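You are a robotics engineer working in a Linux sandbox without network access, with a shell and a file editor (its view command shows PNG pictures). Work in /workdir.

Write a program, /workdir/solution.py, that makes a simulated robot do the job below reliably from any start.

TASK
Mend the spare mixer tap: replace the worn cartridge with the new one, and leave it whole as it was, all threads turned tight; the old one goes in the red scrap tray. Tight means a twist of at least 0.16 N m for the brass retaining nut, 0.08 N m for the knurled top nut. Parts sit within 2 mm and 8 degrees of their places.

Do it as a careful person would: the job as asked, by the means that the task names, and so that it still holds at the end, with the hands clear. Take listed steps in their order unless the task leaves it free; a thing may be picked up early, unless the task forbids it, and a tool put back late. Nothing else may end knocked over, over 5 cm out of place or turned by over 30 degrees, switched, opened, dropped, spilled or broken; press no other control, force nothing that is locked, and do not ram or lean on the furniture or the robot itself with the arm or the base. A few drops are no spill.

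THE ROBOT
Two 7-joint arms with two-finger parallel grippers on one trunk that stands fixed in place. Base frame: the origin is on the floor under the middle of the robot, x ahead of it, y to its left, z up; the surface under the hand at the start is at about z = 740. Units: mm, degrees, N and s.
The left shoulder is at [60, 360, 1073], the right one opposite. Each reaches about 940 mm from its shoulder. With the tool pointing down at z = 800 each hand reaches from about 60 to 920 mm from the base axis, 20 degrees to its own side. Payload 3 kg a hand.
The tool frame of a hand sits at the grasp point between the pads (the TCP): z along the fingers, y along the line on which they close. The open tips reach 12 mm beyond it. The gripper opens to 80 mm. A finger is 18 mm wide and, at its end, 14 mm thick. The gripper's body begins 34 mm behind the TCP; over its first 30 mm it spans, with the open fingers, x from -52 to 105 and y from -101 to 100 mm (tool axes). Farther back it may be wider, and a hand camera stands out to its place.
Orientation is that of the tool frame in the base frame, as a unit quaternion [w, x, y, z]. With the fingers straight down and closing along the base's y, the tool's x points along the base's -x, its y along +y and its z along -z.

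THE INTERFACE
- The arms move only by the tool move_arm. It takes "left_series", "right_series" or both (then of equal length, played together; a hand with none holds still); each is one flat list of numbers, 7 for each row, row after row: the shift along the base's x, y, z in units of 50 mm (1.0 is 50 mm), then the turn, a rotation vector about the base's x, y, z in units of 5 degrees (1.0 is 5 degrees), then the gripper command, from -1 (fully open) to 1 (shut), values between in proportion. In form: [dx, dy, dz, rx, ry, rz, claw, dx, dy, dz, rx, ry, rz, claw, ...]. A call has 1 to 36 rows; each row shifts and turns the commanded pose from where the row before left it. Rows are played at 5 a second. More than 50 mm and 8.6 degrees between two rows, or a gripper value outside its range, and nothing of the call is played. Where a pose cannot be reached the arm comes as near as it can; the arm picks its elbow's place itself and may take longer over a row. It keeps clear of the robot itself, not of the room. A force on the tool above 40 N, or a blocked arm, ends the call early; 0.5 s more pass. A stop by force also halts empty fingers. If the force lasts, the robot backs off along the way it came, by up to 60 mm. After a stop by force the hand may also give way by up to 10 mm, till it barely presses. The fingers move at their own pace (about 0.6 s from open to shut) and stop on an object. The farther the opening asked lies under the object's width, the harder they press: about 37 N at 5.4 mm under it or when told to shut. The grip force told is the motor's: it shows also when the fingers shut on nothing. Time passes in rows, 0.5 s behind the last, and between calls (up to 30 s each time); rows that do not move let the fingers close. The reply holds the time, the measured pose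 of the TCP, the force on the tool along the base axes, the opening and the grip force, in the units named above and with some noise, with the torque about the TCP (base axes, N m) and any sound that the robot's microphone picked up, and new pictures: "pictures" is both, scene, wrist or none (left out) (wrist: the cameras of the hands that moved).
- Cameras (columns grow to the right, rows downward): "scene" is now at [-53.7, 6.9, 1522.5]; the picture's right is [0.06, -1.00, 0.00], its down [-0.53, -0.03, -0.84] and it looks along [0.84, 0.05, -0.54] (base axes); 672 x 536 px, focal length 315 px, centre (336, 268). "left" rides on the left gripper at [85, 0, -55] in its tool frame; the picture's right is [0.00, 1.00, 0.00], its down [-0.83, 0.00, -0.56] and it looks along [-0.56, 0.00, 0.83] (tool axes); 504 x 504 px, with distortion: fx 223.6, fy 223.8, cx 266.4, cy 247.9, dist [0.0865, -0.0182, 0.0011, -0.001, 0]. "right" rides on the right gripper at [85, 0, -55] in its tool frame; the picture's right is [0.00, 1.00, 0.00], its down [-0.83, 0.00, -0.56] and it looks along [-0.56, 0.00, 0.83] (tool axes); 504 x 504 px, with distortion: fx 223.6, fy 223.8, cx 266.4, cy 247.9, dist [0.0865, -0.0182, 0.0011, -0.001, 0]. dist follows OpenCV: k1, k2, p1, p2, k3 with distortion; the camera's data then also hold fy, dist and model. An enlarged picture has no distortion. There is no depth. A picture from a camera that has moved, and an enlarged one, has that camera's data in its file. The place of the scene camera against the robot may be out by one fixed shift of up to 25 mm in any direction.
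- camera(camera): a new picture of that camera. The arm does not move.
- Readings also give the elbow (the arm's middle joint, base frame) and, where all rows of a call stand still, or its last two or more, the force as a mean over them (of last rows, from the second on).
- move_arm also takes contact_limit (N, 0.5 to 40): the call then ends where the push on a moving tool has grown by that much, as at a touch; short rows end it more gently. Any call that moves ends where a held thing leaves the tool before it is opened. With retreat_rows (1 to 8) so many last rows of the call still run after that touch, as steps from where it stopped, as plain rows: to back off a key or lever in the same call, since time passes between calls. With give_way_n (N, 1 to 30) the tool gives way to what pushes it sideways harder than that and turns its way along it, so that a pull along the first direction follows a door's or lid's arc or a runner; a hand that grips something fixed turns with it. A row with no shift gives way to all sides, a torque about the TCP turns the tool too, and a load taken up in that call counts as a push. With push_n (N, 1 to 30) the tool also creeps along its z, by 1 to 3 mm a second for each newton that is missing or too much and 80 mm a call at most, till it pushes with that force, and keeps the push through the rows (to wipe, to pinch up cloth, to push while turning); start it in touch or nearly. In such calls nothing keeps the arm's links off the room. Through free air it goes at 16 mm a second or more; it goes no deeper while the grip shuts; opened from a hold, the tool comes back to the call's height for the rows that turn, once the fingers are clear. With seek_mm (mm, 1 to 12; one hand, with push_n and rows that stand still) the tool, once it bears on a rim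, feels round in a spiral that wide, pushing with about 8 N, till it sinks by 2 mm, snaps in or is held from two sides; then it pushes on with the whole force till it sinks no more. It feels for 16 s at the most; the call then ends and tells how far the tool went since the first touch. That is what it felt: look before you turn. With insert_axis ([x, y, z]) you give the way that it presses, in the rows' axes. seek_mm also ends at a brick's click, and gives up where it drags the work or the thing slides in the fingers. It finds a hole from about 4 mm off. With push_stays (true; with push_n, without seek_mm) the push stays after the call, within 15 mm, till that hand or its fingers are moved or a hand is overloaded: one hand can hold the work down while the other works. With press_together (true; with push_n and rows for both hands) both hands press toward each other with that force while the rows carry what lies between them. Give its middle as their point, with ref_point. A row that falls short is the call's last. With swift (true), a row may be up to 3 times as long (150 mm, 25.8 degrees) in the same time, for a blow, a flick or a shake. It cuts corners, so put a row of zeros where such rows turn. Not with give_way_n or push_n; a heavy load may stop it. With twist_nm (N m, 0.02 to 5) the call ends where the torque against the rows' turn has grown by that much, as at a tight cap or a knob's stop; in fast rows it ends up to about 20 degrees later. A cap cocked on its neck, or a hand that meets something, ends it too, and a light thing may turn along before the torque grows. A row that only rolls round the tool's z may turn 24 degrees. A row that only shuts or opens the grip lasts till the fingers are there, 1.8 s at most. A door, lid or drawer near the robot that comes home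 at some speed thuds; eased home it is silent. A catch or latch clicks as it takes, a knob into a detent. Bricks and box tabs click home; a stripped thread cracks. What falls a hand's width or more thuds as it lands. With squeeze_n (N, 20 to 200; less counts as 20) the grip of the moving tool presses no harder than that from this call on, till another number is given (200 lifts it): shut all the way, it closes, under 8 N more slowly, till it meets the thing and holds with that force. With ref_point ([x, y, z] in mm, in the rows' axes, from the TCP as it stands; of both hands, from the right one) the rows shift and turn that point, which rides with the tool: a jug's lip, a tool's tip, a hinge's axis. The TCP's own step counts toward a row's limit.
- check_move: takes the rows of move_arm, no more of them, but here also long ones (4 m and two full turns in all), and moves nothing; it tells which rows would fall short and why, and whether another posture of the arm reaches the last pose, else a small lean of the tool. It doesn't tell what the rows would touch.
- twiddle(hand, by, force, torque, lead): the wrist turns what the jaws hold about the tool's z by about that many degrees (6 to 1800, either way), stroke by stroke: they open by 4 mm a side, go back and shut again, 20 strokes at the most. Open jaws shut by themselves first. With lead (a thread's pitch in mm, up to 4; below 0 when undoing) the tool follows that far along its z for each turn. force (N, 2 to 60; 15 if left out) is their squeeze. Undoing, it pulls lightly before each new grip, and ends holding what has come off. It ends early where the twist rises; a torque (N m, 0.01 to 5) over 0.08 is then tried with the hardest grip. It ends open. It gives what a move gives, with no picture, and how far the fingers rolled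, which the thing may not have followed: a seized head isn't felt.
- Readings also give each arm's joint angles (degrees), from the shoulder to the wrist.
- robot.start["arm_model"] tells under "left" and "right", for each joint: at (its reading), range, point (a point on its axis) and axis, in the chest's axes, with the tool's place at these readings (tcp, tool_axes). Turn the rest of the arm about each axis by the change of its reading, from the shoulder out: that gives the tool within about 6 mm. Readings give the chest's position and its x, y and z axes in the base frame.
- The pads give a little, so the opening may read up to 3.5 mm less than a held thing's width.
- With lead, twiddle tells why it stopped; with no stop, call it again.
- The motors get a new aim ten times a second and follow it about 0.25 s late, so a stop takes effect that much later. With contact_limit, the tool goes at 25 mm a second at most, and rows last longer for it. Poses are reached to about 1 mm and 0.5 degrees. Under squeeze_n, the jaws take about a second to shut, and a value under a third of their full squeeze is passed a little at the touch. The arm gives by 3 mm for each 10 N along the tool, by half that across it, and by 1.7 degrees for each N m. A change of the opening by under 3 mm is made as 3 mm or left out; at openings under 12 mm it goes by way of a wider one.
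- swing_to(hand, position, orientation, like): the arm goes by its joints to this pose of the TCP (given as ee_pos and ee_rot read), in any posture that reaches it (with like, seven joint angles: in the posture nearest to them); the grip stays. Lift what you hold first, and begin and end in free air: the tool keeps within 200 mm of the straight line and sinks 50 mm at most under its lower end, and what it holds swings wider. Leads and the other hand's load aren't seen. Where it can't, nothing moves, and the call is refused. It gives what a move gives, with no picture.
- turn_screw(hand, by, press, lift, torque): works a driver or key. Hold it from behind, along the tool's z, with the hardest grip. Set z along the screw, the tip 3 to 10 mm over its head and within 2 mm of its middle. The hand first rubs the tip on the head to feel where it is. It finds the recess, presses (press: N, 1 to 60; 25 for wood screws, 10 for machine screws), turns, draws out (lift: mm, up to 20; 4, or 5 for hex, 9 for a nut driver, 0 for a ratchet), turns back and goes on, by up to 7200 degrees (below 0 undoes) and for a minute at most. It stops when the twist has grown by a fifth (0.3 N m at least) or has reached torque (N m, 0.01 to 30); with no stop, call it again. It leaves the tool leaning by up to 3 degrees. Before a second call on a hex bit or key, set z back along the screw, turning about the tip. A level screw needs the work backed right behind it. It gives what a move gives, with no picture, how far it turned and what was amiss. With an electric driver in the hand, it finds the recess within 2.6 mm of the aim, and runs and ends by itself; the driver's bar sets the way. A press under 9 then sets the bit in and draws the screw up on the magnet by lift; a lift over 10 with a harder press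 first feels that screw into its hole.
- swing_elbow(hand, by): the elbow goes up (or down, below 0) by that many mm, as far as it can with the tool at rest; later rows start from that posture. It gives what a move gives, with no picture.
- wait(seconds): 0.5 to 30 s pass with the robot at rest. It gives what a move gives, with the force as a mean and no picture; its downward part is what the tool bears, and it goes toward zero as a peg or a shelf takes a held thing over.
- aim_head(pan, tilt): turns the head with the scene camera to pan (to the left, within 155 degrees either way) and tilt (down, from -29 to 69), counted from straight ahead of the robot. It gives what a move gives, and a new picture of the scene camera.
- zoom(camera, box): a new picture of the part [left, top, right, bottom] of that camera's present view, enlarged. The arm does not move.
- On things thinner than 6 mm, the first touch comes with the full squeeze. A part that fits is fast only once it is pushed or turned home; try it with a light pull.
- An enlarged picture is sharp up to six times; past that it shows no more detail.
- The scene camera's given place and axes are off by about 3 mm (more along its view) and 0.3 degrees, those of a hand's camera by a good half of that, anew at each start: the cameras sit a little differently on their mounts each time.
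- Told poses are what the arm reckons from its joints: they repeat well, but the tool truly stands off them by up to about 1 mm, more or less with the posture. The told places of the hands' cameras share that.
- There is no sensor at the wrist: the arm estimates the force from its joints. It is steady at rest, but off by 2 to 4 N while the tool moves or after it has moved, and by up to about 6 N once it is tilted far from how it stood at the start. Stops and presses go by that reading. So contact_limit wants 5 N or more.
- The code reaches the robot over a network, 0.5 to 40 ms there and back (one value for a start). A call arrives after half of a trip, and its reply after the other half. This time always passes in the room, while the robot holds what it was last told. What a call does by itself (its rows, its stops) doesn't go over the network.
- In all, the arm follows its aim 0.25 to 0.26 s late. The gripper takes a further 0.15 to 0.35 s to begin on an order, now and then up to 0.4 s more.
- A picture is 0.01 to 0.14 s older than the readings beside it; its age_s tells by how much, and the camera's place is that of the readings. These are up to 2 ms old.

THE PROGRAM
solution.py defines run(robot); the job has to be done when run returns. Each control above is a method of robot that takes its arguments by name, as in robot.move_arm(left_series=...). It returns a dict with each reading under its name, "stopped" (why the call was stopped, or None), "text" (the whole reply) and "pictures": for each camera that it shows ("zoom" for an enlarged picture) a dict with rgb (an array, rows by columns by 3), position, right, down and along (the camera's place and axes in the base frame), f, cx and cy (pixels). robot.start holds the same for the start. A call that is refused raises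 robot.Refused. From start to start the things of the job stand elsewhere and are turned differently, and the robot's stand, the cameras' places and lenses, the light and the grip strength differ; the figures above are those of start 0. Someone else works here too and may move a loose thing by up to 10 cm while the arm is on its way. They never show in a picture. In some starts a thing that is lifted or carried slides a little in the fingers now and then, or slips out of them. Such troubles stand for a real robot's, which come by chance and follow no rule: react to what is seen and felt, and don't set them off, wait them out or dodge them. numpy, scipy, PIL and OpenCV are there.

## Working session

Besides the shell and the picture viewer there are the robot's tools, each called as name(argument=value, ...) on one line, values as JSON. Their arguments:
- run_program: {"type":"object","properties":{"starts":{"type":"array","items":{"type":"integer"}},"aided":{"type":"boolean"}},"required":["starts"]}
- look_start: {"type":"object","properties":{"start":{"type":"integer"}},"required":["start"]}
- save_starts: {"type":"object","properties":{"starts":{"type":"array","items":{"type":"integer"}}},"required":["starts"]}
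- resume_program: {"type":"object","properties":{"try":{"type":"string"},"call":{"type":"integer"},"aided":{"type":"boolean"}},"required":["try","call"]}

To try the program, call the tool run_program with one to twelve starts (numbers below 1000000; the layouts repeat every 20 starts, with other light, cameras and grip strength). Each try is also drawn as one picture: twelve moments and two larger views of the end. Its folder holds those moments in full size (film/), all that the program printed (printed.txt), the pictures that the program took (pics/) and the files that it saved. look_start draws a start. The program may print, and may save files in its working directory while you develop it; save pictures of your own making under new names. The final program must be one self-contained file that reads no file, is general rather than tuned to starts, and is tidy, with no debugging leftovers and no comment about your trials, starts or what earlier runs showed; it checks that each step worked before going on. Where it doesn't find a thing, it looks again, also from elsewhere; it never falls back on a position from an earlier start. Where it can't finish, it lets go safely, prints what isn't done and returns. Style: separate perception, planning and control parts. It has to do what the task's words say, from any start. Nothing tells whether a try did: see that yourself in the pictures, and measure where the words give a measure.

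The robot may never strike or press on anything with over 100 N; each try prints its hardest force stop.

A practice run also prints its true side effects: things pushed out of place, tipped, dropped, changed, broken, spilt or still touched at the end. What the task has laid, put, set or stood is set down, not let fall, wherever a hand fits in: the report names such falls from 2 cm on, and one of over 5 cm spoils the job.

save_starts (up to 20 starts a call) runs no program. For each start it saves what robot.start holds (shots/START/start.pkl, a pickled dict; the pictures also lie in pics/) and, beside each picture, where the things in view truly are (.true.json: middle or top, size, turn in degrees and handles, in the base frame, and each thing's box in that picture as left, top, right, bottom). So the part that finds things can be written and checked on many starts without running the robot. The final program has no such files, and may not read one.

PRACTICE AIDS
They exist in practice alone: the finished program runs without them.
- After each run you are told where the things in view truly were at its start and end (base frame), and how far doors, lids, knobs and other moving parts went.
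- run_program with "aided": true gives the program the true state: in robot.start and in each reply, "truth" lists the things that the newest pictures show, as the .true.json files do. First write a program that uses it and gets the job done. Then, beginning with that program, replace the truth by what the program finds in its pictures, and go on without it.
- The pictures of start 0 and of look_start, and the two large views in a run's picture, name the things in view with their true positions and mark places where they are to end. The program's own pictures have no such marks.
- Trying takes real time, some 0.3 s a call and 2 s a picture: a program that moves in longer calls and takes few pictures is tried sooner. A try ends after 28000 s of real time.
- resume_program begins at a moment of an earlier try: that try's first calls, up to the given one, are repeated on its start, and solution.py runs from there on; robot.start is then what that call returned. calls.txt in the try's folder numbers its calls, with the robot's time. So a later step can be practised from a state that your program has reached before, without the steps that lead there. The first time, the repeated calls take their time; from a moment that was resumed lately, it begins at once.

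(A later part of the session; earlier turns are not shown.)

```bash
cd /workdir && cat src/80_job.py
```

```text
# ======================================================================== the job

COVERS = (TOP_NUT, LEVER, DOME, BRASS_NUT)
TRIES = 14
LOOK_OPENING = 66.0


class Job:
    def __init__(self, robot):
        self.robot, self.bench = robot, Bench()
        self.arms = [Arm(robot, side) for side in ("left", "right")]        # the one that works on the tap comes first
        self.eyes = {arm: Eye(robot, arm) for arm in self.arms}
        self.lookouts = []                  # arms and poses, each with its picture of the table as it was at first
        self.misses = Counter()             # part -> how often in a row it could not be found or picked up
        self.agenda = [*((self.remove, part) for part in COVERS), (self.scrap, WORN),
                       *((self.install, part) for part in (NEW, *COVERS[::-1])), (self.recheck, LEVER)]

    def other(self, arm):
        return self.arms[arm is self.arms[0]]

    def nearest(self, place):
        return min(self.arms, key=lambda arm: level_distance(arm.shoulder, place))

    def rest(self, arm, *busy):
        pose = rest_pose(arm, self.other(arm).aim.p, *busy)
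        if norm(arm.aim.p - pose.p) > 20:
            with suppress(OutOfReach):
                arm.go(*plan_route(self.bench, arm, pose))
        if arm.contorted:
            arm.swing(pose)

    def get_ready(self, arm, goal):
        """Have the other arm out of the way, and this one in a posture that leaves its joints room."""
        self.rest(self.other(arm), goal.p)
        if arm.contorted:
            self.rest(arm)

    def travel(self, arm, goal):
        self.get_ready(arm, goal)
        arm.go(*plan_route(self.bench, arm, goal), opening=None if arm.load else LOOK_OPENING)

    def can_travel(self, arm, goal, then):
        self.get_ready(arm, goal)
        return arm.reaches([*plan_route(self.bench, arm, goal), then])

    # ---------------------------------------------------------------- looking

    def survey(self):
        """Calibrate the cameras, and find the tap, the new cartridge and the scrap tray."""
        bench, uncalibrated = self.bench, set(self.arms)
        for poses in zip(*map(survey_poses, self.arms)):
            views = {}
            for arm, pose in zip(self.arms, poses):
                arm.go(pose)
                if arm in uncalibrated and self.eyes[arm].calibrate():
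                    uncalibrated.remove(arm)
                views[arm] = self.eyes[arm].look(pose.at_height(bench.table).p + 60 * X, 330)
            bench.overviews += views.values()
            bench.tap = bench.tap or spot_tap(views.values(), bench.fitted, bench.table)
            for arm, view in views.items():
                bench.tray = bench.tray or spot_tray(self.eyes[arm], view, bench.table)
                bench.holder = bench.holder or spot_spare(self.eyes[arm], view, bench.table)
            if bench.tap and bench.tray and bench.holder and not uncalibrated:
                bench.loose[NEW] = bench.holder
                self.arms.sort(key=lambda arm: unfitness(bench, arm))
                return
        raise Trouble("the tap, the new cartridge or the scrap tray is not to be seen")

    def look_out(self, arm, pose):
        self.travel(arm, pose)
        return self.eyes[arm].look(pose(70 * Z), 600)

    def note_table(self):
        """Take pictures of the table while nothing has been moved yet."""
        self.lookouts = [(arm, pose, self.look_out(arm, pose))
                         for arm in self.arms[::-1] for pose in lookout_poses(self.bench, arm)]
        self.bench.overviews += [view for *_, view in self.lookouts]

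    def find_tap(self):
        """Hover over the tap and measure where it stands. Sightings that agree are averaged."""
        arm, bench = self.arms[0], self.bench
        for aside in (0, 0, 30, -30):
            self.travel(arm, within_reach(arm, bench.tap @ fingers_down([0, aside, OVER_TAP])))
            seen = measure_stand(self.eyes[arm], bench.fitted, bench.tap)
            if seen:
                change = twist_between(bench.tap, seen)
                bench.tap = moved(bench.tap, change / 4) if norm(change) < 2.2 else seen
                if norm(change) < 15:
                    return
        raise Trouble("the tap is not to be seen")

    def inspect(self, part):
        """Measure a part at the top of the tap; gives its pose, or None if it is not there."""
        self.find_tap()
        bench, view = self.bench, self.eyes[self.arms[0]].look(self.bench.tap(150 * Z), 40)
        bench.tap = measure_neck(view, bench.fitted, bench.tap)
        pose = measure_fitted(view, part, bench.fitted, bench.tap)
        if pose:
            bench.forget(part)
            bench.fitted[part] = bench.tap.inverse() @ pose
        return pose

    def measure(self, arm, part, just_found=False):
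        """Measure a loose part from where the hand is."""
        known = self.bench.loose[part]
        pose = measure_loose(self.close_view(arm, known(part.middle), part.radius + 18, part), part, known)
        if not (pose or just_found):
            raise Lost(part, known.p, "is not where it was")
        self.bench.loose[part] = pose or known

    def close_view(self, arm, place, radius, part):
        """A picture in which to look for a part on the table, with allowance for what the other things hide."""
        bench, view = self.bench, self.eyes[arm].look(place, radius)
        others = [(other.shape, pose) for other, pose in bench.loose.items() if other is not part]
        view.erase(TRAY_SHAPE, bench.tray)
        for shape, pose in ((tap_shape(bench.fitted, True), bench.tap), *others):
            if level_distance(pose.p, place) < radius + 110:
                view.erase(shape, pose)
                view.blocker.join(shape, pose, edges=False)
        return view

    def find_tray(self, arm):
        bench, eye = self.bench, self.eyes[arm]
        for aside in (0, 60, -60):
            self.travel(arm, within_reach(arm, fingers_down(bench.tray.p + [-50, aside, OVER_TAP])))
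            tray = spot_tray(eye, eye.look(bench.tray.p, 260), bench.table)
            if tray:
                bench.tray = tray
                return
        raise Trouble("the scrap tray is not to be seen")

    def examine(self, part, place):
        """The best fit of a part that may lie anyhow near a place."""
        arm, bench, views = self.nearest(place), self.bench, []
        for viewpoint in close_viewpoints(bench, place, self.misses[part]):
            self.travel(arm, within_reach(arm, viewpoint))
            views.append(self.close_view(arm, place, 80, part))
        levels = [TRAY_FLOOR / 2, PLATE_TOP][:2 if level_distance(place, bench.tap.p) < 140 else 1]
        return fit_stray(views, part, place, np.add(bench.table, levels))

    def hunt(self, part):
        """Look for a lost part on the tap, and wherever the table no longer looks as it did at first.
        Each search in vain makes a fainter likeness do, for a part that hardly stands out from the table."""
        bench, last, sightings, fit = self.bench, self.bench.lost[part], [], Fit(None, 0.0)
        if level_distance(last, bench.tap.p) < 60 and self.inspect(part):
            return
        for arm, pose, before in self.lookouts[::-1]:
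            now = self.look_out(arm, pose)
            sightings += changes(before, now, bench.tap, bench.expected_changes() + self.eyes[arm].finger_corners())
        for place in places_to_search(bench, sightings, last):
            if fit.score < FAIR:
                with suppress(OutOfReach):
                    fit = max(fit, self.examine(part, place), key=lambda found: found.score)
        if fit.score < max(FAINT, LIKELY - 0.03 * self.misses[part]):
            self.misses[part] += 1
            raise Trouble(f"the {part.name} is nowhere to be seen")
        bench.forget(part)
        bench.loose[part] = fit.pose
        bench.strays.add(part)

    def check_load(self, arm):
        """Measure how the part sits in the fingers."""
        pose = self.eyes[arm].held_pose()
        arm.load_pose, arm.load_seen = pose or arm.load_pose, bool(pose)
        if not pose:
            arm.play([0.0])

    # ---------------------------------------------------------------- handling

    def take_off(self, part):
        arm, bench, pose = self.arms[0], self.bench, self.inspect(part)
        if not pose:
            raise Lost(part, bench.tap.p, "is not on the tap")
        rise, spin = bench.fitted[part].p[2] - part.seat, bench.tap.yaw - pose.yaw
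        arm.grasp(grip_on(part, pose, spin - wrap(spin, part.period) if part.period else spin))
        if part.pitch:
            unscrew(arm, rise, bench.table + OVER_TAP)
        elif not arm.draw_out(bench.table + OVER_TAP, 21):
            raise Trouble(f"the {part.name} does not come off")
        bench.forget(part)
        return arm

    def choose_grip(self, part, arms):
        """The best grip that an arm can get to. One that has failed twice makes way for the next."""
        for arm, grip in itertools.islice(plan_grips(self.bench, arms, part), (self.misses[part] - 1) // 2 % 3, 40):
            if self.can_travel(arm, grip.standoff(20), grip.tool):
                return arm, grip
        raise Trouble(f"there is no room for a hand at the {part.name}")

    def pick_up(self, part, arms):
        bench, just_found = self.bench, part in self.bench.strays
        bench.strays.discard(part)
        self.misses[part] += 1
        arm, grip = self.choose_grip(part, arms)
        self.travel(arm, grip.standoff(20))
        self.measure(arm, part, just_found)
        arm, grip = self.choose_grip(part, [arm])
        if norm(rotvec(grip.tool.R @ arm.aim.R.T)) > 15:
            self.travel(arm, grip.standoff(20))
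        arm.grasp(grip)
        if not arm.draw_out(arm.aim.p[2] + (22 if grip.tool.tilt > 160 else 6), 15):
            raise Trouble(f"the {part.name} is stuck")
        bench.forget(part)
        self.misses[part] = 0
        return arm

    def take(self, part, arm):
        """Take a part from where it is; gives the arm that holds it. That is this one if it can be,
        unless the part lies on its head and has to be handed over to it."""
        for holder in self.arms:
            if holder.load is part:
                return holder
        if part in self.bench.fitted:
            return self.take_off(part)
        arms = [arm, self.other(arm)]
        return self.pick_up(part, arms[::-1] if self.bench.loose[part].tilt > 135 else arms)

    def choose_rest(self, arm, place):
        for tool in plan_rest(self.bench, arm, place):
            if self.can_travel(arm, tool.shifted(HOVER * Z), tool):
                return tool
        self.bench.taken.append(place)
        raise Trouble(f"the {arm.load.name} cannot be brought to its place")

    def set_down(self, arm, place):
        """Lower the load till it bears on its place, and let go. One that hangs askew swings level on the way."""
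        part, bench = arm.load, self.bench
        self.travel(arm, self.choose_rest(arm, place).shifted(HOVER * Z))
        self.check_load(arm)
        goal = self.choose_rest(arm, place)
        if norm(rotvec(goal.R @ arm.aim.R.T)) > 8 or arm.aim.p[2] < goal.p[2] + 10:
            self.travel(arm, goal.shifted(HOVER * Z))
        if not arm.feel(goal.shifted(3 * Z), 10, 5):
            arm.feel(goal.at_height(place[2] + 4), 7, 1)
        elif arm.load_seen and arm.pose.p[2] > goal.p[2] + 8:
            bench.taken.append(place)
            raise Trouble(f"something is in the way where the {part.name} is to stand")
        bench.loose[part] = settled(part, arm.pose @ arm.load_pose, place[2])
        arm.withdraw()

    def park(self, arm, *others):
        """Set the load down on the table, within reach of the other arms given, and be sure of how it lies."""
        part, place = arm.load, parking_place(self.bench, arm, *others)
        self.set_down(arm, place)
        if self.bench.loose[part].tilt > 5 or not arm.load_seen:
            self.bench.lose(part, place)
            self.hunt(part)

    def hand_over(self, giver):
        """Pass a part that was taken upside down to the other hand; gives the arm that holds it then."""
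        part, taker = giver.load, self.other(giver)
        self.travel(giver, plan_handover(self.bench, giver)[0])
        self.check_load(giver)
        if not can_hand_over(giver):
            return giver
        offer, meeting = plan_handover(self.bench, giver)
        giver.go(offer)
        taker.go(meeting @ Pose(-150 * Z), meeting @ Pose(-45 * Z), opening=LOOK_OPENING)
        giver.settle()
        expected = giver.pose @ giver.load_pose
        fit = fit_part(self.eyes[taker].look(expected(part.middle), part.radius + 18), part, expected, span=5)
        if fit.score < FAINT:
            raise Trouble(f"the {part.name} is not held out as it should be")
        taker.grasp(grip_on(part, fit.pose, (fit.pose.inverse() @ meeting).yaw))
        giver.free_place = giver.aim(-120 * Z)
        giver.withdraw()
        return taker

    def fetch(self, arm, part):
        """Get a part into this arm's hand, by way of the table if it lies wrong or out of that arm's reach."""
        for _ in range(5):
            holder = self.take(part, arm)
            if can_hand_over(holder):
                holder = self.hand_over(holder)
            if holder is arm and has_working_grip(arm):
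                return
            self.park(holder, arm)
        raise Trouble(f"the {part.name} cannot be gripped as it has to be")

    # ---------------------------------------------------------------- steps

    def remove(self, part):
        bench, arm = self.bench, self.arms[0]
        if part not in bench.loose or (part in bench.strays and bench.is_in_the_way(part)):
            self.park(self.take(part, arm), arm)

    def scrap(self, part):
        bench, nearest = self.bench, self.nearest(self.bench.tray.p)
        if part in bench.strays or not bench.in_tray(part):
            arm = self.take(part, nearest)
            if not reaches_tray(bench, arm):
                self.park(arm, nearest)
                arm = self.take(part, nearest)
            self.find_tray(arm)
            self.set_down(arm, scrap_place(bench, arm))
        self.find_tray(nearest)
        self.measure(nearest, part)
        if not bench.in_tray(part):
            raise Trouble(f"the {part.name} is not in the scrap tray")

    def install(self, part):
        arm, bench = self.arms[0], self.bench
        self.fetch(arm, part)
        self.find_tap()
        self.check_load(arm)
        if not has_working_grip(arm):
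            raise Trouble(f"the {part.name} has shifted in the fingers")
        seat, goal = plan_fitting(bench, arm)
        self.travel(arm, goal.at_height(arm.aim.p[2]))
        bench.fitted[part] = seat
        put_on(arm, goal)
        if part.pitch:
            screw_on(arm, bench.tap((part.seat + part.grip) * Z))
        arm.withdraw()
        if part.snaps and not arm.heard_snap:
            snap_home(arm, part, bench.tap @ Pose(seat.p))
        if not self.inspect(part):
            raise Lost(part, bench.tap.p, "did not stay on the tap")
        if not bench.is_home(part):
            raise Trouble(f"the {part.name} is not home")

    def recheck(self, part):
        """Tightening the top nut can drag the part under it aside; then both are put on once more."""
        if self.inspect(part) and not self.bench.is_home(part):
            self.agenda += [(self.remove, TOP_NUT), (self.install, part), (self.install, TOP_NUT)]

    def stand_clear(self):
        for arm in self.arms:
            self.rest(arm)

    # ---------------------------------------------------------------- recovery

    def free_hands(self, empty=True):
        """Bring both hands back to free air. What rests on something is let go; what does not is set down or kept."""
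        bench = self.bench
        for arm in sorted(self.arms, key=lambda arm: arm.load is not None):
            if arm.load in bench.fitted and arm.draw_out(bench.table + OVER_TAP, 10):
                bench.forget(arm.load)
            if not arm.load or arm.load in (*bench.fitted, *bench.loose):
                arm.withdraw()
                continue
            self.check_load(arm)
            if empty:
                self.park(arm)

    def attempt(self, step, *arguments):
        """Do a step, recovering from what goes wrong; tells whether it worked."""
        for retry in range(TRIES):
            try:
                if retry:
                    self.free_hands(empty=retry % 3 == 0)
                    for part in list(self.bench.lost):
                        self.hunt(part)
                step(*arguments)
                return True
            except (Trouble, self.robot.Refused) as trouble:
                print(f"Setback: {trouble}")
                if isinstance(trouble, Lost):
                    self.bench.lose(trouble.part, trouble.place)
        return False

    def give_up(self):
        for step in (self.free_hands, self.stand_clear):
            try:
                step()
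            except (Trouble, self.robot.Refused) as trouble:
                print(f"While clearing the hands: {trouble}")

    def run(self):
        agenda = self.agenda
        if self.attempt(self.survey) and self.attempt(self.note_table):
            while agenda and self.attempt(*agenda[0]):
                del agenda[0]
            if agenda or not self.attempt(self.stand_clear):
                self.give_up()
        undone = ", ".join(f"{step.__name__} the {part.name}" for step, part in agenda)
        print(f"Not done: {undone}." if agenda else "The tap is mended, and the worn cartridge is in the scrap tray.")


def run(robot):
    Job(robot).run()
```

```bash
cd /workdir && cat src/10_head.py src/30_parts.py src/50_fit.py src/40_view.py
```

```text
"""Replace the cartridge of the spare mixer tap.

Perception fits three-dimensional edge models of the parts to the hand cameras' pictures.
Planning picks arms, grips, resting places and paths. Control moves the arms and feels for
contact. The job at the end of the file strings these together and checks every step.
Lengths are in mm, angles in degrees, forces in N and torques in N m.
"""
import functools
import itertools
from collections import Counter
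from contextlib import suppress
from dataclasses import dataclass, field

import cv2
import numpy as np
from scipy.spatial import KDTree
from scipy.spatial.transform import Rotation

X, Y, Z = np.eye(3)


class Trouble(Exception):
    """A step did not work out."""


class OutOfReach(Trouble):
    """An arm fell short of a pose."""


class Lost(Trouble):
    """A part is gone from the place where it should be."""

    def __init__(self, part, place, how):
        super().__init__(f"the {part.name} {how}")
        self.part, self.place = part, place


# ======================================================================== geometry

def turn(axis, degrees):
    return Rotation.from_rotvec(np.asarray(axis, float) * degrees, degrees=True).as_matrix()


def rotvec(matrix):
    return Rotation.from_matrix(matrix).as_rotvec(degrees=True)


def norm(vector):
    return float(np.linalg.norm(vector))


def unit(vectors):
    vectors = np.asarray(vectors, float)
    return vectors / np.maximum(np.linalg.norm(vectors, axis=-1, keepdims=True), 1e-9)


def wrap(angle, period=360.0):
    return (angle + period / 2) % period - period / 2


def level_distance(a, b):
    return norm((np.asarray(a) - b)[:2])


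def angle_between(a, b):
    return float(np.degrees(np.arccos(np.clip(unit(a) @ unit(b), -1, 1))))


class Pose:
    """A place p and an orientation R. Poses compose with @ and map points when called."""

    def __init__(self, p=(0, 0, 0), R=np.eye(3)):
        self.p, self.R = np.array(p, float), np.array(R, float)

    def __call__(self, points):
        return np.asarray(points, float) @ self.R.T + self.p

    def __matmul__(self, other):
        return Pose(self(other.p), self.R @ other.R)

    def inverse(self):
        return Pose(-self.p @ self.R, self.R.T)

    def shifted(self, by):
        return Pose(self.p + by, self.R)

    def at_height(self, z):
        return Pose([self.p[0], self.p[1], z], self.R)

    @property
    def yaw(self):
        return float(np.degrees(np.arctan2(-self.R[0, 1], self.R[1, 1])))

    @property
    def tilt(self):
        return angle_between(self.R[:, 2], Z)


def moved(pose, twist):
    """The pose after a shift and a turn, given as six numbers in the base frame."""
    return Pose(pose.p + twist[:3], turn(twist[3:], 1) @ pose.R)


def twist_between(start, end):
    return np.r_[end.p - start.p, rotvec(end.R @ start.R.T)]


def upright(p, yaw=0.0):
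    return Pose(p, turn(Z, yaw))


def fingers_down(p, yaw=0.0, pitch=0.0):
    """A tool pose; a positive pitch swings the fingers away from the camera's side."""
    return Pose(p, turn(Z, yaw) @ turn(Y, 180 - pitch))


def pads_shape(opening):
    """The sharp edges of the grooved finger pads, in the tool's frame."""
    shape, half, back, thickness = Shape(0.5), 8.83, -5.1, 9.43
    for side in (1, -1):
        def at(x, inset, z):
            return x, side * (opening / 2 + inset), z
        shape.line(*[at(x, inset, back) for x, inset in
                     ((half, 8.4), (half, 0), (2.15, 0), (0, 1.5), (-2.15, 0), (-half, 0), (-half, 8.4))])
        shape.line(at(-half, 0, back), at(-half, 0, 1.7)).line(at(half, thickness, back), at(half, thickness, 7.4))
        shape.line(at(6.83, 0.5, 11.43), at(6.83, 8.4, 11.65))
    return shape


def finger_boxes(opening):
    return [((-9.3, 9.3), sorted(side * (opening / 2 + y) for y in ys), zs) for side in (1, -1)
            for ys, zs in (((0, 14.5), (-5.5, FINGER_TIPS)), ((9, 27), (-17, -5)), ((14, 42), (-34, -17)))]


def gripper_shape(opening):
    shape = Shape()
    for box in (((-52, 10), (-101, 101), (-90, -33)), *finger_boxes(opening)):
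        shape.box(*box, edges=False)
    return shape


def cartridge_shape():
    shape = Shape(1.0).cylinder(17.5, 3.5, 36).cylinder(13, 36, 50.2).cylinder(2.45, 68.6, 80.5)
    shape.rings((17.5, 3.5), (17.5, 36), (13, 36), (13, 50.2), (1.5, 82)).box((-4.4, 4.4), (-4.4, 4.4), (51, 68.6))
    for side in (1, -1):
        shape.line((-2.5, side * 10.5, 2.5), (-1.4, side * 10.5, 0), (1.4, side * 10.5, 0), (2.5, side * 10.5, 2.5))
        for x in (0.7, -0.7):
            shape.line((x, side * 13, 36), (x, side * 17.5, 36), (x, side * 17.5, 6))
    return shape


def brass_nut_shape():
    corners = [turn(Z, a)[:2, 0] * 19 / np.cos(np.pi / 6) for a in range(0, 360, 60)]
    shape = Shape(1.0).prism(corners, 6, 17, bore=13.45).lathe((19.3, 0), (20, 1), (20, 6), bore=13.45)
    return shape.rings((13.45, 17), (13.45, 0.7)).rings((19.3, 0), (14.3, 0), from_below=True)


def dome_shape():
    shape = Shape(1.0).cylinder(24.5, 0, 10.75, bore=23.15).shoulder(24.5, 15.5, 4.75, bore=22.5)
    shape.lathe((22.5, 14.5), (19.7, 15.5), bore=16).lathe((19.7, 15.4), (12.6, 18), bore=12.45)
    return shape.rings((12.45, 18), (24.5, 0)).rings((23.15, 0), (22.5, 12.4), from_below=True)


def lever_shape():
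    handle = Shape().box((-84, -19), (-9.5, 9.5), (-6, 0), edges=False)
    for z in (0, -6):
        handle.line((-20, -9.5, z), (-84, -9.5, z), (-84, 9.5, z), (-20, 9.5, z))
    hub = Shape(1.0).cylinder(21, 0.5, 12.4).lathe((21, 12.4), (19.5, 14))
    hub.loop((4.8, 4.8, 0), (-4.8, 4.8, 0), (-4.8, -4.8, 0), (4.8, -4.8, 0))
    return hub.rings((21, 0.5), (21, 12.4), (19.5, 14), (3, 14)).join(handle, Pose(10 * Z, turn(Y, 7.2)))


def top_nut_shape():
    shape = Shape(0.8).cylinder(11.75, 0, 12.2).lathe((11.75, 12.2), (9.57, 14))
    return shape.rings((3.7, 0), (11.75, 0), (11.75, 12.2), (9.57, 14))


def tap_neck_shape():
    shape = Shape(1.0).cylinder(24, 100, 128, bore=20.9).lathe((24, 24), (24, 119), bore=17.8)
    return shape.rings((24, 128), (20.9, 128))


def tap_stand_shape():
    spout = Shape(2.0).cylinder(12, 26, 108).rings((12, 108))
    shape = Shape(2.0).box(*np.outer(PLATE, (-1, 1)), (0, PLATE_TOP)).cylinder(24, PLATE_TOP, 100)
    return shape.join(spout, SPOUT)


def tray_shape():
    def outline(rounding, z):
        return np.array([[x * 70.4, y * 54, z] + rounding * turn(Z, 90 * quarter + a)[:, 0]
                         for quarter, (x, y) in enumerate(((1, 1), (-1, 1), (-1, -1), (1, -1))) for a in (0, 45, 90)])
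    foot = outline(8.2, 0)
    return Shape(3.0).loop(*outline(9.6, 24.1)).loop(*foot).prism(foot[:, :2], 0, 24, edges=False)


@dataclass(eq=False)
class Part:
    """A part of the tap. Its frame lies at its foot, on its axis; when fitted it is turned like the tap's."""
    name: str
    shape: Shape
    height: float
    seat: float             # its foot over the tap's foot, when fitted
    waist: float            # the middle of the band that the fingers hold, over its foot
    grip: float             # the TCP over its foot, in the working grip
    width: float            # the jaws' reading on it
    period: float = 0.0     # the turn after which it looks the same; 0 if it is round
    flats: float = 5.0      # the turn between two ways of gripping it
    push: float = 8.0       # the force that it is put on with
    stroke: float = 5.0     # how far before its seat, or its thread, it may begin to resist
    proud: float = 1.0      # how far over its seat it may stand till the next part is on
    snaps: bool = False     # whether it is heard to go home
    pitch: float = 0.0
    turns: int = 0

    @property
    def middle(self):
        return self.height / 2 * Z

    @property
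    def radius(self):
        return max(self.width, self.height) / 2

    @property
    def centroid(self):
        return self.shape.points.mean(0)

    @property
    def length(self):
        return np.ptp(self.shape.points, axis=0).max()


FULL_OPENING, FINGER_TIPS = 80.0, 12.0
PLATE, PLATE_TOP, TAP_RIM, LEAFLET = (84, 79), 23.5, 128.0, 125.0
SPOUT = Pose(56.4 * Z, turn(Y, 15.8 - 90))
TRAY_FLOOR, TRAY_RIM, HOLDER_FLOOR = 4.0, 25.0, 5.0
WORN, NEW = CARTRIDGES = [Part(f"{age} cartridge", cartridge_shape(), height=82, seat=86.5, waist=49, grip=55.5,
                               width=24.8, period=180, push=28, stroke=30, proud=3) for age in ("worn", "new")]
CARTRIDGE_BODY = 20.0, 34.5         # the middle of a cartridge's thick end over its foot, and the jaws' reading on it
ON_EDGE, ROCKS_BACK = 11.0, 34.0    # a cartridge's lean when it rests on its edge, and the most that it rights itself from
BRASS_NUT = Part("brass nut", brass_nut_shape(), height=17, seat=123, waist=11, grip=19.5, width=37.5,
                 period=60, flats=30, pitch=1.5, turns=3)
DOME = Part("dome cover", dome_shape(), height=18, seat=128.5, waist=5.5, grip=13.5, width=48.0,
            push=24, stroke=8, snaps=True)
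LEVER = Part("lever", lever_shape(), height=14, seat=147, waist=6.5, grip=13.8, width=41.5,
             period=360, flats=180, push=14, stroke=7, proud=2.5)
TOP_NUT = Part("top nut", top_nut_shape(), height=14, seat=161, waist=6.5, grip=15.5, width=22.6, pitch=0.8, turns=4)
ASSEMBLED = {part: Pose(part.seat * Z) for part in (WORN, BRASS_NUT, DOME, LEVER, TOP_NUT)}
TRAY_SHAPE = tray_shape()


def tap_shape(fitted, with_stand):
    shape = tap_neck_shape().join(tap_stand_shape(), edges=with_stand)
    for part in fitted:
        shape.join(part.shape, fitted[part])
    return shape


# ======================================================================== perception: fitting

SHIFT_X, SHIFT_Y, SHIFT_Z, TURN_X, TURN_Y, TURN_Z = np.eye(6)
SHIFTS, ANYHOW = [SHIFT_X, SHIFT_Y, SHIFT_Z], np.eye(6)
CLEAR, SURE, FAIR, LIKELY, FAINT = 0.72, 0.62, 0.55, 0.45, 0.33


@dataclass
class Fit:
    """A pose, how many edge points the pictures should show there, and the share of them that they do show."""
    pose: Pose
    score: float
    count: int = 0

    @property
    def evidence(self):
        return (self.score - 0.25) * self.count


def best(*fits):
    return max(fits, key=lambda fit: fit.evidence)


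def edge_offsets(view, pose, outline, window):
    """For each edge point: its offset from the picture's edge, that edge's clarity, and how the pose moves it."""
    points = pose(outline[0])
    uv, normals = view.project(points), view.normals(points, outline[1] @ pose.R.T)
    offsets, weights = view.nearest_edges(uv, normals, window)
    slope = np.stack([((view.project(points + 0.1 * axis) - uv) * normals).sum(1) / 0.1 for axis in (X, Y, Z)], 1)
    return offsets, weights, np.c_[slope, np.radians(np.cross(points - pose.p, slope))]


def refine(views, shape, pose, freedoms, slack=1.5):
    """Pull the shape's edges onto those of the pictures, starting up to `slack` mm off."""
    freedoms = np.array(freedoms, float).reshape(-1, 6)
    for stage, share in enumerate((1.0, 1.0, 0.7, 0.5, 0.35, 0.25, 0.0, 0.0)):
        if stage % 4 == 0:
            outlines = [(view, view.outline(shape, pose)) for view in views]
            outlines = [(view, outline) for view, outline in outlines if len(outline[0]) > 12]
        if not outlines:
            return Fit(pose, 0.0)
        normal, right, agreement = 0.5 * np.eye(len(freedoms)), np.zeros(len(freedoms)), []
        for view, outline in outlines:
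            scale = view.pixels_per_mm(pose(outline[0].mean(0)))
            window = round(max(3, max(share * slack, 0.4) * scale))
            offsets, weights, slope = edge_offsets(view, pose, outline, window)
            agreement.append(weights * (np.abs(offsets) < max(1.2, 0.3 * scale)))
            weights = weights / (1 + (2.5 * offsets / window) ** 2)
            slope = slope @ freedoms.T
            normal += slope.T @ (slope * weights[:, None])
            right += slope.T @ (offsets * weights)
        pose = moved(pose, np.linalg.solve(normal, right) @ freedoms)
    agreement = np.concatenate(agreement)
    return Fit(pose, float(agreement.mean()), len(agreement))


def steps(span, step):
    count = int(np.ceil(span / step))
    return np.linspace(-span, span, 2 * count + 1)


def rough_scores(view, shape, pose, shifts, step):
    """How well the outline, shifted by each of `shifts`, lies on the picture's smeared edges."""
    points, tangents = view.outline(shape, pose, int(np.clip(len(shape.points) // 160, 2, 6)))
    if len(points) < 12:
        return np.zeros(len(shifts))
    points, tangents = pose(points), tangents @ pose.R.T
    edges = view.field(max(1.0, round(0.6 * step * view.pixels_per_mm(points.mean(0)))))
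    local = view.camera.inverse()(points).astype(np.float32) + (shifts @ view.camera.R).astype(np.float32)[:, None]
    found = sample(edges, local[..., :2] * (np.float32(view.f) / local[..., 2:]) + view.centre.astype(np.float32))
    return found.reshape(len(shifts), -1) @ doubled(view.normals(points, tangents)).ravel() / (len(points) + 30)


def search(views, shape, guesses, spans, freedoms, step=1.5, keep=3):
    """The best fit within `spans` (three vectors, or fewer) of any of the guessed poses."""
    grids = [np.outer(steps(norm(span), step), unit(span)) for span in spans]
    shifts = np.array([sum(shift) for shift in itertools.product(*grids)])
    found = []
    for guess in guesses:
        scores = sum(rough_scores(view, shape, guess, shifts, step) for view in views)
        for _ in range(keep):
            top = scores.argmax()
            found.append(Fit(guess.shifted(shifts[top]), scores[top]))
            scores[np.linalg.norm(shifts - shifts[top], axis=1) < 1.8 * step] = -1
    found.sort(key=lambda fit: -fit.score)
    return best(*(refine(views, shape, fit.pose, freedoms, step) for fit in found[:keep]))


# ======================================================================== perception: pictures

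def sample(image, uv):
    """Bilinear values of an image at an array of (column, row) places; zero outside it."""
    flat = uv.reshape(-1, 2).astype(np.float32)
    count = len(flat)
    grid = np.vstack([flat, np.zeros((-count % 1024, 2), np.float32)]).reshape(-1, 1024, 2)
    values = cv2.remap(image, grid, None, cv2.INTER_LINEAR)
    return values.reshape(-1, *image.shape[2:])[:count].reshape(uv.shape[:-1] + image.shape[2:])


class View:
    """An enlarged picture with its camera's pose and what of the robot stands before it."""

    def __init__(self, picture, camera, blocker):
        self.f, self.centre = picture["f"], np.array([picture["cx"], picture["cy"]]) - 0.5
        self.rgb, self.camera, self.blocker = np.asarray(picture["rgb"], np.uint8), camera, blocker
        self.middle = np.array(self.rgb.shape[1::-1]) / 2
        self._tensor, self._fields = None, {}

    def project(self, points):
        local = (points - self.camera.p) @ self.camera.R
        return self.f * local[..., :2] / np.maximum(local[..., 2:], 1e-3) + self.centre

    def on_level(self, uv, z):
        """Where the sight line through a pixel meets the level z."""
        ray = self.camera.R @ np.r_[(np.asarray(uv) - self.centre) / self.f, 1]
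        return self.camera.p + ray * (z - self.camera.p[2]) / ray[2]

    def shows(self, points):
        uv = self.project(points)
        return ((uv > 3) & (uv < 2 * self.middle - 4)).all(-1)

    def pixels_per_mm(self, point):
        return self.f / max((point - self.camera.p) @ self.camera.R[:, 2], 20.0)

    def normals(self, points, tangents):
        along = unit(self.project(points + 0.2 * tangents) - self.project(points))
        return np.c_[-along[:, 1], along[:, 0]]

    @property
    def tensor(self):
        """Colour contrast per pixel: its strength, and the cosine and sine of twice its direction."""
        if self._tensor is None:
            image = cv2.GaussianBlur(np.log(self.rgb.astype(np.float32) + 40), (0, 0), 1.1)
            gx, gy = (cv2.Scharr(image, cv2.CV_32F, *order) / 32 for order in ((1, 0), (0, 1)))
            cos, sin = (gx * gx - gy * gy).mean(2), (2 * gx * gy).mean(2)
            power = np.hypot(cos, sin) + 1e-12
            self._tensor = np.dstack([np.sqrt(power), cos / power, sin / power]).astype(np.float32)
            self._tensor[..., 0] /= max(0.012, 5 * float(np.percentile(self._tensor[..., 0], 40)))
        return self._tensor

    def erase(self, shape, pose):
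        """Disregard the edges that a known thing accounts for."""
        points, tangents = self.outline(shape, pose)
        for ends in zip(*(self.project(pose(points + side * tangents)).round().astype(int).tolist() for side in (1.5, -1.5))):
            cv2.line(self.tensor, *ends, (0, 0, 0), 6)

    def field(self, blur):
        """Thinned edges, smeared over `blur` pixels, as vectors of twice their direction."""
        if blur not in self._fields:
            strength = np.ascontiguousarray(self.tensor[..., 0])
            angle = np.arctan2(self.tensor[..., 2], self.tensor[..., 1]) / 2
            step = np.dstack([np.cos(angle), np.sin(angle)])
            uv = np.dstack(np.meshgrid(np.arange(strength.shape[1]), np.arange(strength.shape[0])))
            ridge = (strength >= sample(strength, uv + step)) & (strength > sample(strength, uv - step))
            edges = self.tensor[..., 1:] * (ridge * edge_weight(strength))[..., None]
            smear = cv2.GaussianBlur(edges, (0, 0), blur) * blur * 2.5
            self._fields[blur] = (smear / np.maximum(1, np.linalg.norm(smear, axis=2))[..., None]).astype(np.float32)
        return self._fields[blur]

    def outline(self, shape, pose, stride=1):
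        """The edges of a shape at this pose that the picture should show."""
        points, tangents = shape.seen_from(pose.inverse()(self.camera.p), stride)
        shown = self.shows(pose(points)) & ~self.blocker.hides(pose(points), self.camera.p)
        return points[shown], tangents[shown]

    def nearest_edges(self, uv, normals, window):
        """Distance along each normal to the nearest like-directed edge, and how clear that is."""
        offsets = np.arange(-window - 1, window + 1.01, 1.0)
        found = sample(self.tensor, uv[:, None] + normals[:, None] * offsets[:, None])
        before, here, after = found[:, :-2, 0], found[:, 1:-1, 0], found[:, 2:, 0]
        aligned = (found[:, 1:-1, 1:] * doubled(normals)[:, None]).sum(-1) > 0.75
        weight = ((here >= before) & (here > after) & aligned) * edge_weight(here)
        place = offsets[1:-1] + np.clip(0.5 * (after - before) / np.maximum(2 * here - before - after, 1e-6), -1, 1)
        best = (weight * np.exp(-(place / window) ** 2)).argmax(1)
        rows = np.arange(len(uv))
        return place[rows, best], weight[rows, best]


def edge_weight(strength):
    return np.clip((strength - 0.35) / 0.65, 0, 1)


def doubled(normals):
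    return np.c_[normals[:, 0] ** 2 - normals[:, 1] ** 2, 2 * normals[:, 0] * normals[:, 1]]
```

```bash
cd /workdir && grep -v '^  [0-9]\|^    #' runs/068_start342/log.txt | cut -c1-220 | tail -80; echo ======; grep -v '^  [0-9]\|^    #' runs/068_start341/log.txt | cut -c1-220 | tail -50
```

```text
> survey 
> note_table 
> remove top nut
> take_off top nut
   = seat top nut [ -0.45  -0.28 161.49] yaw 0.1 tilt 0.0 tap [810.31 134.24 735.45] yaw -2.2 tilt 0.0
> set_down left 
   = held top nut [-1.19 -0.04 16.57] [-0.12 -0.66 -0.17]
> remove lever
> take_off lever
   = seat lever [  0.42  -0.02 147.67] yaw -0.5 tilt 4.8 tap [810.38 134.22 735.54] yaw -2.2 tilt 0.0
> set_down left 
   = held lever [ 0.15  0.01 12.93] [-0.05  0.02  0.35]
> remove dome cover
> take_off dome cover
   = seat dome cover [  0.16  -0.12 128.23] yaw -0.1 tilt 0.0 tap [810.46 134.04 735.4 ] yaw -2.2 tilt 0.0
> set_down left 
   = held dome cover [-0.23 -0.04 12.28] [-0.    0.11  0.01]
> remove brass nut
> take_off brass nut
   = seat brass nut [ -0.24   0.01 123.36] yaw 0.1 tilt 0.0 tap [810.45 134.08 735.44] yaw -2.2 tilt 0.0
> set_down left 
   = held brass nut [ 0.19 -0.04 18.78] [ 0.01 -0.13  0.16]
> scrap worn cartridge
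> take_off worn cartridge
   = seat worn cartridge [-0.06  0.04 86.5 ] yaw 0.1 tilt 0.0 tap [810.44 134.17 735.74] yaw -2.2 tilt 0.0
> find_tray left
> set_down left 
   = held worn cartridge [ 0.07 -0.12 55.25] [-0.11  0.19 -0.31]
> find_tray right
> install new cartridge
> pick_up new cartridge 
   = grip left [826.35 403.15 795.88] yaw 9.0 tilt 0.0 spin, lean [-0.  0.] open 44.8
   = grip left [824.79 401.67 796.41] yaw 9.4 tilt 0.0 spin, lean [-0.  0.] open 44.8
   = held new cartridge [-1.   -0.08 55.34] [-0.12 -0.53  0.65]
   = put [0.83 0.02 6.71]
   = seat new cartridge [-0.26 -0.01 94.77] yaw 3.6 tilt 1.3 tap [810.45 134.09 735.68] yaw -2.2 tilt 0.0
! install new cartridge the new cartridge is not home
> free_hands 
> install new cartridge
> take_off new cartridge
   = seat new cartridge [-0.38  0.   94.71] yaw 3.6 tilt 1.3 tap [810.39 134.09 735.58] yaw -2.1 tilt 0.0
   = held new cartridge [-0.45  0.09 55.36] [ 0.19 -0.01 -1.  ]
   = put [-0.75 -0.09 -0.65]
   = seat new cartridge [-0.14  0.11 86.8 ] yaw 3.6 tilt 0.0 tap [810.46 134.13 735.8 ] yaw -2.1 tilt 0.0
> install brass nut
> pick_up brass nut 
   = grip left [611.17 155.85 755.82] yaw -1.7 tilt 0.0 spin, lean [-0.  0.] open 57.5
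   = grip left [611.21 156.01 755.74] yaw -1.4 tilt 0.0 spin, lean [-0.  0.] open 57.5
   = held brass nut [-0.2  -0.01 19.2 ] [ 0.   -0.16 -0.06]
   = put [-0.25  0.05  4.59]
   = seat brass nut [ -0.15   0.01 123.14] yaw -2.1 tilt 0.0 tap [810.5  134.21 735.79] yaw -2.1 tilt 0.0
> install dome cover
> pick_up dome cover 
   = grip left [618.85 366.05 749.82] yaw -2.2 tilt 0.0 spin, lean [0. 0.] open 68.0
   = grip left [619.01 365.86 749.1 ] yaw -2.1 tilt 0.0 spin, lean [0. 0.] open 68.0
   = held dome cover [-0.17 -0.   13.42] [-0.12 -0.73 -0.17]
   = put [ 0.23  0.02 -0.19]
   = seat dome cover [  0.22  -0.08 128.09] yaw -0.2 tilt 0.0 tap [810.68 134.11 735.51] yaw -2.1 tilt 0.0
> install lever
> pick_up lever 
   = grip left [605.94  21.72 749.97] yaw -1.7 tilt 0.0 spin, lean [-0.  0.] open 61.5
   = grip left [605.24  21.92 750.03] yaw -0.8 tilt 0.0 spin, lean [-0.  0.] open 61.5
   = held lever [ 0.47 -0.   13.77] [-0.01 -0.32 -0.71]
   = put [-0.32 -0.16  0.43]
   = seat lever [  0.07   0.06 147.93] yaw 1.8 tilt 4.8 tap [810.7  134.15 735.57] yaw -2.1 tilt 0.0
> install top nut
> pick_up top nut 
   = grip left [615.15 261.87 750.32] yaw -2.6 tilt 0.0 spin, lean [0. 0.] open 42.6
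   = grip left [614.81 260.99 750.45] yaw -3.1 tilt 0.0 spin, lean [0. 0.] open 42.6
   = held top nut [-0.94 -0.05 16.25] [ 0.   -0.94 -0.  ]
   = put [ 0.93 -0.07  2.24]
======
> survey 
> note_table 
> remove top nut
> take_off top nut
   = seat top nut [  0.43  -0.52 160.38] yaw -0.1 tilt 0.0 tap [733.06 178.53 731.5 ] yaw 6.7 tilt 0.0
> set_down left 
   = held top nut [-3.33 -0.01 16.43] [-0.23 -0.24 -0.05]
> remove lever
> take_off lever
   = seat lever [  1.14  -0.27 147.11] yaw 0.0 tilt 5.0 tap [733.02 178.45 731.28] yaw 6.7 tilt 0.0
> set_down left 
! set_down left  the lever slipped out of the fingers
> free_hands 
> hunt lever
   = examined [588.16  97.19 746.28] 0.53 [581.33  87.54 751.17] yaw 23.2 tilt 15.0 165
   = examined [619.59 825.83 746.28] 0.0 [640.26 832.65 727.66] yaw 6.2 tilt 7.0 7
```

```bash
cd /workdir && cat src/70_arm.py; grep -n 'held new cartridge\|= put\|seat new' runs/068_start342/log.txt
```

```text
# ======================================================================== control

FULL_SQUEEZE, FIRMEST_PUSH = 200, 35
GIVE = 0.7           # mm that the aim has to lead the tool for each newton
HEX_TORQUE, KNURL_TORQUE, LOOSENING_TORQUE = 0.5, 0.12, 0.9
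USUAL_POSTURE = [0, -12, 0, 130, 0, 60, 0]
MOST_ROWS = 36


def helix(start, degrees, rise=0.0, step=23.0):
    """Rolls round the tool's axis, anticlockwise as seen from behind the hand if positive.
    The rise comes in steps that are large enough for the arm to follow."""
    shares, back = np.linspace(0, 1, int(np.ceil(abs(degrees) / step)) + 1)[1:], -start.R[:, 2]
    return [moved(start, np.r_[back * 0.2 * round(5 * rise * share), back * degrees * share]) for share in shares]


class Arm:
    """One arm. Rows are steps of the commanded pose, so that is tracked beside the readings."""

    def __init__(self, robot, side):
        self.robot, self.side, self.reply = robot, side, robot.start
        model = robot.start["arm_model"][side]
        self.shoulder = robot.start["chest position"] + np.array(model["point"][0]) @ robot.start["chest axes"]
        self.sign, self.wrist_sense = np.sign(self.shoulder[1]), -np.sign(np.dot(model["axis"][-1], model["tool_axes"][2]))
        self.wrist_range = np.sort(np.multiply(self.wrist_sense, model["range"][-1]))
        self.aim, self.opening, self.at_rest = self.pose, FULL_OPENING, True
        self.free_place, self.free_wrist = self.aim.p, self.wrist
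        self.load, self.load_pose, self.load_seen = None, None, False
        self.fell_short, self.heard_snap = False, False

    def reading(self, name):
        return self.reply[f"{self.side}_{name}"]

    @property
    def pose(self):
        return Pose(self.reading("ee_pos"), Rotation.from_quat(np.roll(self.reading("ee_rot"), -1)).as_matrix())

    @property
    def width(self):
        return self.reading("width")

    @property
    def push(self):
        return self.reading("ft_force")[2]

    @property
    def wrist(self):
        """The last joint's angle, anticlockwise as seen from behind the hand. The two arms are mirror images."""
        return self.wrist_sense * self.reading("joint angles")[-1]

    @property
    def roll_room(self):
        """How far the wrist can still roll anticlockwise and clockwise."""
        return self.wrist_range[1] - 12 - self.wrist, self.wrist - self.wrist_range[0] - 12

    @property
    def contorted(self):
        angles = self.reading("joint angles")
        return self.fell_short or abs(angles[0]) > 70 or abs(angles[2]) > 55

    def _series(self, plan):
        """The rows for a list of poses and jaw openings, with the aim and the opening at which they end."""
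        rows, aim, opening = [], self.aim, self.opening
        for entry in plan:
            goal, opening = (entry, opening) if isinstance(entry, Pose) else (aim, entry)
            rows += [*twist_between(aim, goal) / (50, 50, 50, 5, 5, 5), 1 - 2 * opening / FULL_OPENING]
            aim = goal
        return {f"{self.side}_series": [float(x) for x in rows]}, aim, opening

    def reaches(self, corners):
        try:
            return "fall short" not in self.robot.check_move(**self._series(corners)[0])["text"]
        except self.robot.Refused:
            return False

    def play(self, plan, **options):
        """Run through poses and jaw openings; tells whether a limit among the options ended that early."""
        for first in range(0, len(plan), MOST_ROWS):
            series, aim, opening = self._series(plan[first:first + MOST_ROWS])
            self.reply = self.robot.move_arm(**series, **options)
            stopped, short = self.reply["stopped"], "out of reach" in self.reply["text"]
            self.aim, self.opening, self.at_rest = self.pose if stopped or short else aim, opening, False
            self.heard_snap |= "snap" in self.reply.get("heard", "")
            self.check_hold()
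            if stopped and ("asked" in stopped or ("contact_limit" in options and "force" in stopped)):
                return True
            if short:
                self.fell_short = True
                raise OutOfReach(f"the {self.side} arm fell short of its goal")
            if stopped:
                raise Trouble(f"the {self.side} arm was {stopped}")
        return False

    def check_hold(self):
        """Make sure that shut jaws still hold their load."""
        if self.load and not self.opening:
            if self.reading("grip_force") < 10:
                self.reply = self.robot.move_arm(**self._series([0.0])[0])
            if self.width < 3:
                part, self.load = self.load, None
                raise Lost(part, self.pose.p, "slipped out of the fingers")

    def settle(self):
        """Let the arm come to rest in free air, and bring the tracked aim in line with the reading."""
        if not self.at_rest:
            self.reply, self.at_rest = self.robot.wait(seconds=0.5), True
            error = twist_between(self.aim, self.pose)
            self.aim = moved(self.aim, error * (1.0 if np.abs(error).max() > 1.2 else 0.4))
            self.check_hold()

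    def swing(self, pose):
        """Go by the joints to a pose high in free air, ending in the usual posture."""
        orientation = np.roll(Rotation.from_matrix(pose.R).as_quat(), 1).tolist()
        with suppress(self.robot.Refused):
            self.reply = self.robot.swing_to(hand=self.side, position=pose.p.tolist(), orientation=orientation, like=USUAL_POSTURE)
        self.aim, self.at_rest, self.fell_short = self.pose, False, False
        self.free_place, self.free_wrist = self.aim.p, self.wrist

    def go(self, *corners, opening=None):
        """Move through free air."""
        plan, start = [] if opening in (None, self.opening) else [opening], self.aim
        for corner in corners:
            plan, start = plan + line(start, corner, 30 if self.load else 48), corner
        try:
            self.play(plan)
        finally:
            self.free_place, self.free_wrist = self.aim.p, self.wrist

    def withdraw(self):
        """Let go, and draw the hand back to where it last stood in free air, unless it is past that already.
        The jaws pause when they are just ajar, since a light part can cling to a pad for a moment."""
        if self.load:
            self.load = None
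            self.play([self.width + 3.2] * 6)
        clear = Pose(self.free_place, self.aim.R) if self.aim.inverse()(self.free_place)[2] < 0 else self.aim
        way = [*line(self.aim, clear, 25), *helix(clear, self.free_wrist - self.wrist)]
        with suppress(OutOfReach):
            self.play([min(FULL_OPENING, self.width + 16), *way])

    def feel(self, goal, limit, step=4.0):
        """Go slowly to the goal; tells whether a push of `limit` stopped the hand on the way.
        The push counts from the start of a call, so the whole way has to fit into one."""
        step = max(step, norm(goal.p - self.aim.p) / MOST_ROWS)
        return self.play(line(self.aim, goal, step, turn_step=3.0), contact_limit=limit)

    def press(self, goal, force, till_snap):
        """Push down, step by step, till the push has reached `force`, or till a snap is heard or the tool rests on the goal.
        The arm gives mostly at the shoulder, so the aim leads on a slant that keeps the tool itself on the vertical."""
        out, z, relief, resting = goal.p - self.shoulder, self.aim.p[2], min(0.0, self.push), 0
        slant = out * (1, 1, 0) * out[2] / (out[:2] @ out[:2])
        while self.push - relief < force and z > goal.p[2] - GIVE * force - 4:
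            step, height = np.clip(GIVE * (force + relief - self.push), 1.0, 2.5), self.pose.p[2]
            z -= step
            stopped = self.feel(goal.at_height(z).shifted(max(0.0, height - z - step / 2) * slant), 20)
            resting += height - 0.3 < self.pose.p[2] < goal.p[2] + 0.5
            if stopped or (self.heard_snap if till_snap else resting > 1):
                return

    def wiggle(self):
        """Circle and roll to and fro a little, keeping most of the push."""
        eased = self.aim.shifted((self.pose.p - self.aim.p) / 3)
        self.play([moved(eased, np.sin(a) * np.array([0.8 * np.cos(3 * a), 0.8 * np.sin(3 * a), 0, 0, 0, 8]))
                   for a in np.linspace(0, 2 * np.pi, 30)], contact_limit=20)

    def roll(self, degrees, rise=0.0, step=23.0, **options):
        return self.play(helix(self.aim, degrees, rise, step), **options)

    def grasp(self, grip):
        """Slide the open fingers over a part from straight behind the grip, ease them off what they touch, and shut them."""
        part = grip.part
        self.go(grip.standoff(8), opening=grip.opening)
        self.settle()
        if self.feel(grip.tool, 10) and norm(self.pose.p - grip.tool.p) > 3:
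            raise Trouble(f"the fingers met something on the way to the {part.name}")
        if self.pose.inverse()(grip.tool.p)[2] > 1.4:
            self.play([self.pose @ Pose(-0.5 * Z)])
        self.play([0.0], squeeze_n=FULL_SQUEEZE)
        if not -2.5 < self.width - part.width < 11:
            raise Trouble(f"the fingers shut to {self.width:.1f} mm, which is not the {part.name}")
        self.load, self.load_pose, self.load_seen = part, self.pose.inverse() @ grip.target, True

    def regrip(self, degrees, place=None):
        """Open, roll the wrist, and shut again on the same nut; if a place is given, stand upright there."""
        start = self.aim if place is None else fingers_down(place, self.aim.yaw)
        self.play([self.load.width + 13, *line(self.aim, start, 10), *helix(start, degrees), 0.0], squeeze_n=FULL_SQUEEZE)
        if abs(self.width - self.load.width) > 2.5:
            raise Trouble(f"the fingers did not find the {self.load.name} again")

    def twiddle(self, degrees, torque):
        """Turn the nut on between light fingers; gives how far they rolled till the twist rose, or None."""
        self.reply = self.robot.twiddle(hand=self.side, by=degrees, torque=torque, lead=self.load.pitch)
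        self.aim = self.pose
        return self.reply["fingers rolled"] if self.reply["stopped"] else None

    def draw_out(self, height, limit):
        """Lift the load straight up, gently at first; tells whether it came."""
        first = self.aim.shifted(min(limit * GIVE + 6, height - self.aim.p[2]) * Z)
        return not self.play(line(self.aim, first, 1.5) + line(first, first.at_height(height), 5), contact_limit=limit)


def put_on(arm, goal):
    """Lower the held part along the tap's axis, and press it onto its seat or the start of its thread.
    A part that catches is wiggled, and so is the cartridge always, for its pins to find their holes."""
    part, home, arm.heard_snap = arm.load, False, False
    goal = goal.shifted(part.pitch * part.turns * Z)
    arm.settle()
    if not arm.feel(goal.shifted((part.stroke + 2) * Z), 12, 3):
        for wiggle in (False, True, True):
            if wiggle:
                arm.wiggle()
            arm.press(goal, part.push, part.snaps)
            home = arm.pose.p[2] < goal.p[2] + (1.5 if part.pitch else 2.5)
            if home and (wiggle or part is not NEW):
                break
        arm.feel(goal.at_height(arm.pose.p[2]), 40)
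    if not home:
        raise Trouble(f"the {part.name} does not go on")


def snap_home(arm, part, pose):
    """Press on a part's top with the fingertips, which is firmer than a grip on its sides."""
    goal = pose @ fingers_down((part.height + FINGER_TIPS - 1) * Z)
    arm.go(goal.shifted(8 * Z), opening=part.width / 2 + 2)
    arm.settle()
    arm.press(goal, FIRMEST_PUSH, till_snap=True)
    arm.feel(goal.shifted(2 * Z), 40)
    arm.withdraw()


def comes_off(arm, height):
    """Try with a light pull whether the gripped nut is free of its thread; if so, lift it to the given height."""
    rest = arm.aim
    if arm.draw_out(height, 10):
        return True
    arm.feel(rest, 10)
    return False


def unscrew(arm, rise, height):
    """Turn the gripped nut, which stands `rise` over its seat, off its thread and lift it to the given height."""
    nut, angle = arm.load, 0.0
    lead, high = nut.pitch / 360, min(arm.roll_room[0], 90)
    if rise > nut.pitch * nut.turns - 0.6 and comes_off(arm, height):
        return
    for total in (max(60, 360 * nut.turns - max(0, rise - 0.6) / lead), 360, 360, 360):
        for stroke in split_turn(total, high - angle + arm.roll_room[1]):
            if arm.roll(high - angle, (high - angle) * lead, twist_nm=LOOSENING_TORQUE):
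                raise Trouble(f"the {nut.name} does not turn")
            arm.regrip(-stroke)
            angle = high - stroke
        arm.roll(min(45, high) - angle, (45 - angle) * lead + 0.5, twist_nm=LOOSENING_TORQUE)
        angle = min(45, high)
        if comes_off(arm, height):
            return
    raise Trouble(f"the {nut.name} does not come off its thread")


def screw_on(arm, seated):
    """Run the nut, which rests on its thread, down and tighten it; `seated` is the TCP's place then."""
    nut = arm.load
    left, lead = 360.0 * nut.turns, nut.pitch / 360
    while left > 60:
        arm.regrip(arm.roll_room[0] // 60 * 60, seated + lead * left * Z)
        stroke = min(arm.roll_room[1], left - 50)
        if arm.roll(-stroke, -stroke * lead - 0.4, twist_nm=HEX_TORQUE):
            break
        left -= stroke
    if not (tighten_hexagon if nut.period else tighten_knurl)(arm, seated):
        raise Trouble(f"the {nut.name} does not get tight")


def tighten_hexagon(arm, seated):
    """Turn slowly till the twist has risen, and make sure that it does so again at once."""
    for _ in range(5):
        if arm.roll_room[1] < 130:
            arm.regrip(arm.roll_room[0] // 60 * 60, seated)
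        if arm.roll(40 - arm.roll_room[1], -0.4, 8, twist_nm=HEX_TORQUE) and arm.roll(-30, 0, 3, twist_nm=HEX_TORQUE):
            return True
    return False


def tighten_knurl(arm, seated):
    """Turn till the twist rises at once, then on with the hardest grip, which slips at twice the twist asked."""
    for _ in range(5):
        rolled = arm.twiddle(400, KNURL_TORQUE)
        arm.regrip(min(arm.roll_room[0], 120), seated)
        if rolled is not None and rolled < 30:
            arm.roll(-60, 0, 8)
            return True
    return False
191:   = held new cartridge [-1.   -0.08 55.34] [-0.12 -0.53  0.65]
217:   = put [0.83 0.02 6.71]
226:   = seat new cartridge [-0.26 -0.01 94.77] yaw 3.6 tilt 1.3 tap [810.45 134.09 735.68] yaw -2.2 tilt 0.0
238:   = seat new cartridge [-0.38  0.   94.71] yaw 3.6 tilt 1.3 tap [810.39 134.09 735.58] yaw -2.1 tilt 0.0
248:   = held new cartridge [-0.45  0.09 55.36] [ 0.19 -0.01 -1.  ]
274:   = put [-0.75 -0.09 -0.65]
282:   = seat new cartridge [-0.14  0.11 86.8 ] yaw 3.6 tilt 0.0 tap [810.46 134.13 735.8 ] yaw -2.1 tilt 0.0
309:   = put [-0.25  0.05  4.59]
359:   = put [ 0.23  0.02 -0.19]
397:   = put [-0.32 -0.16  0.43]
437:   = put [ 0.93 -0.07  2.24]
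```

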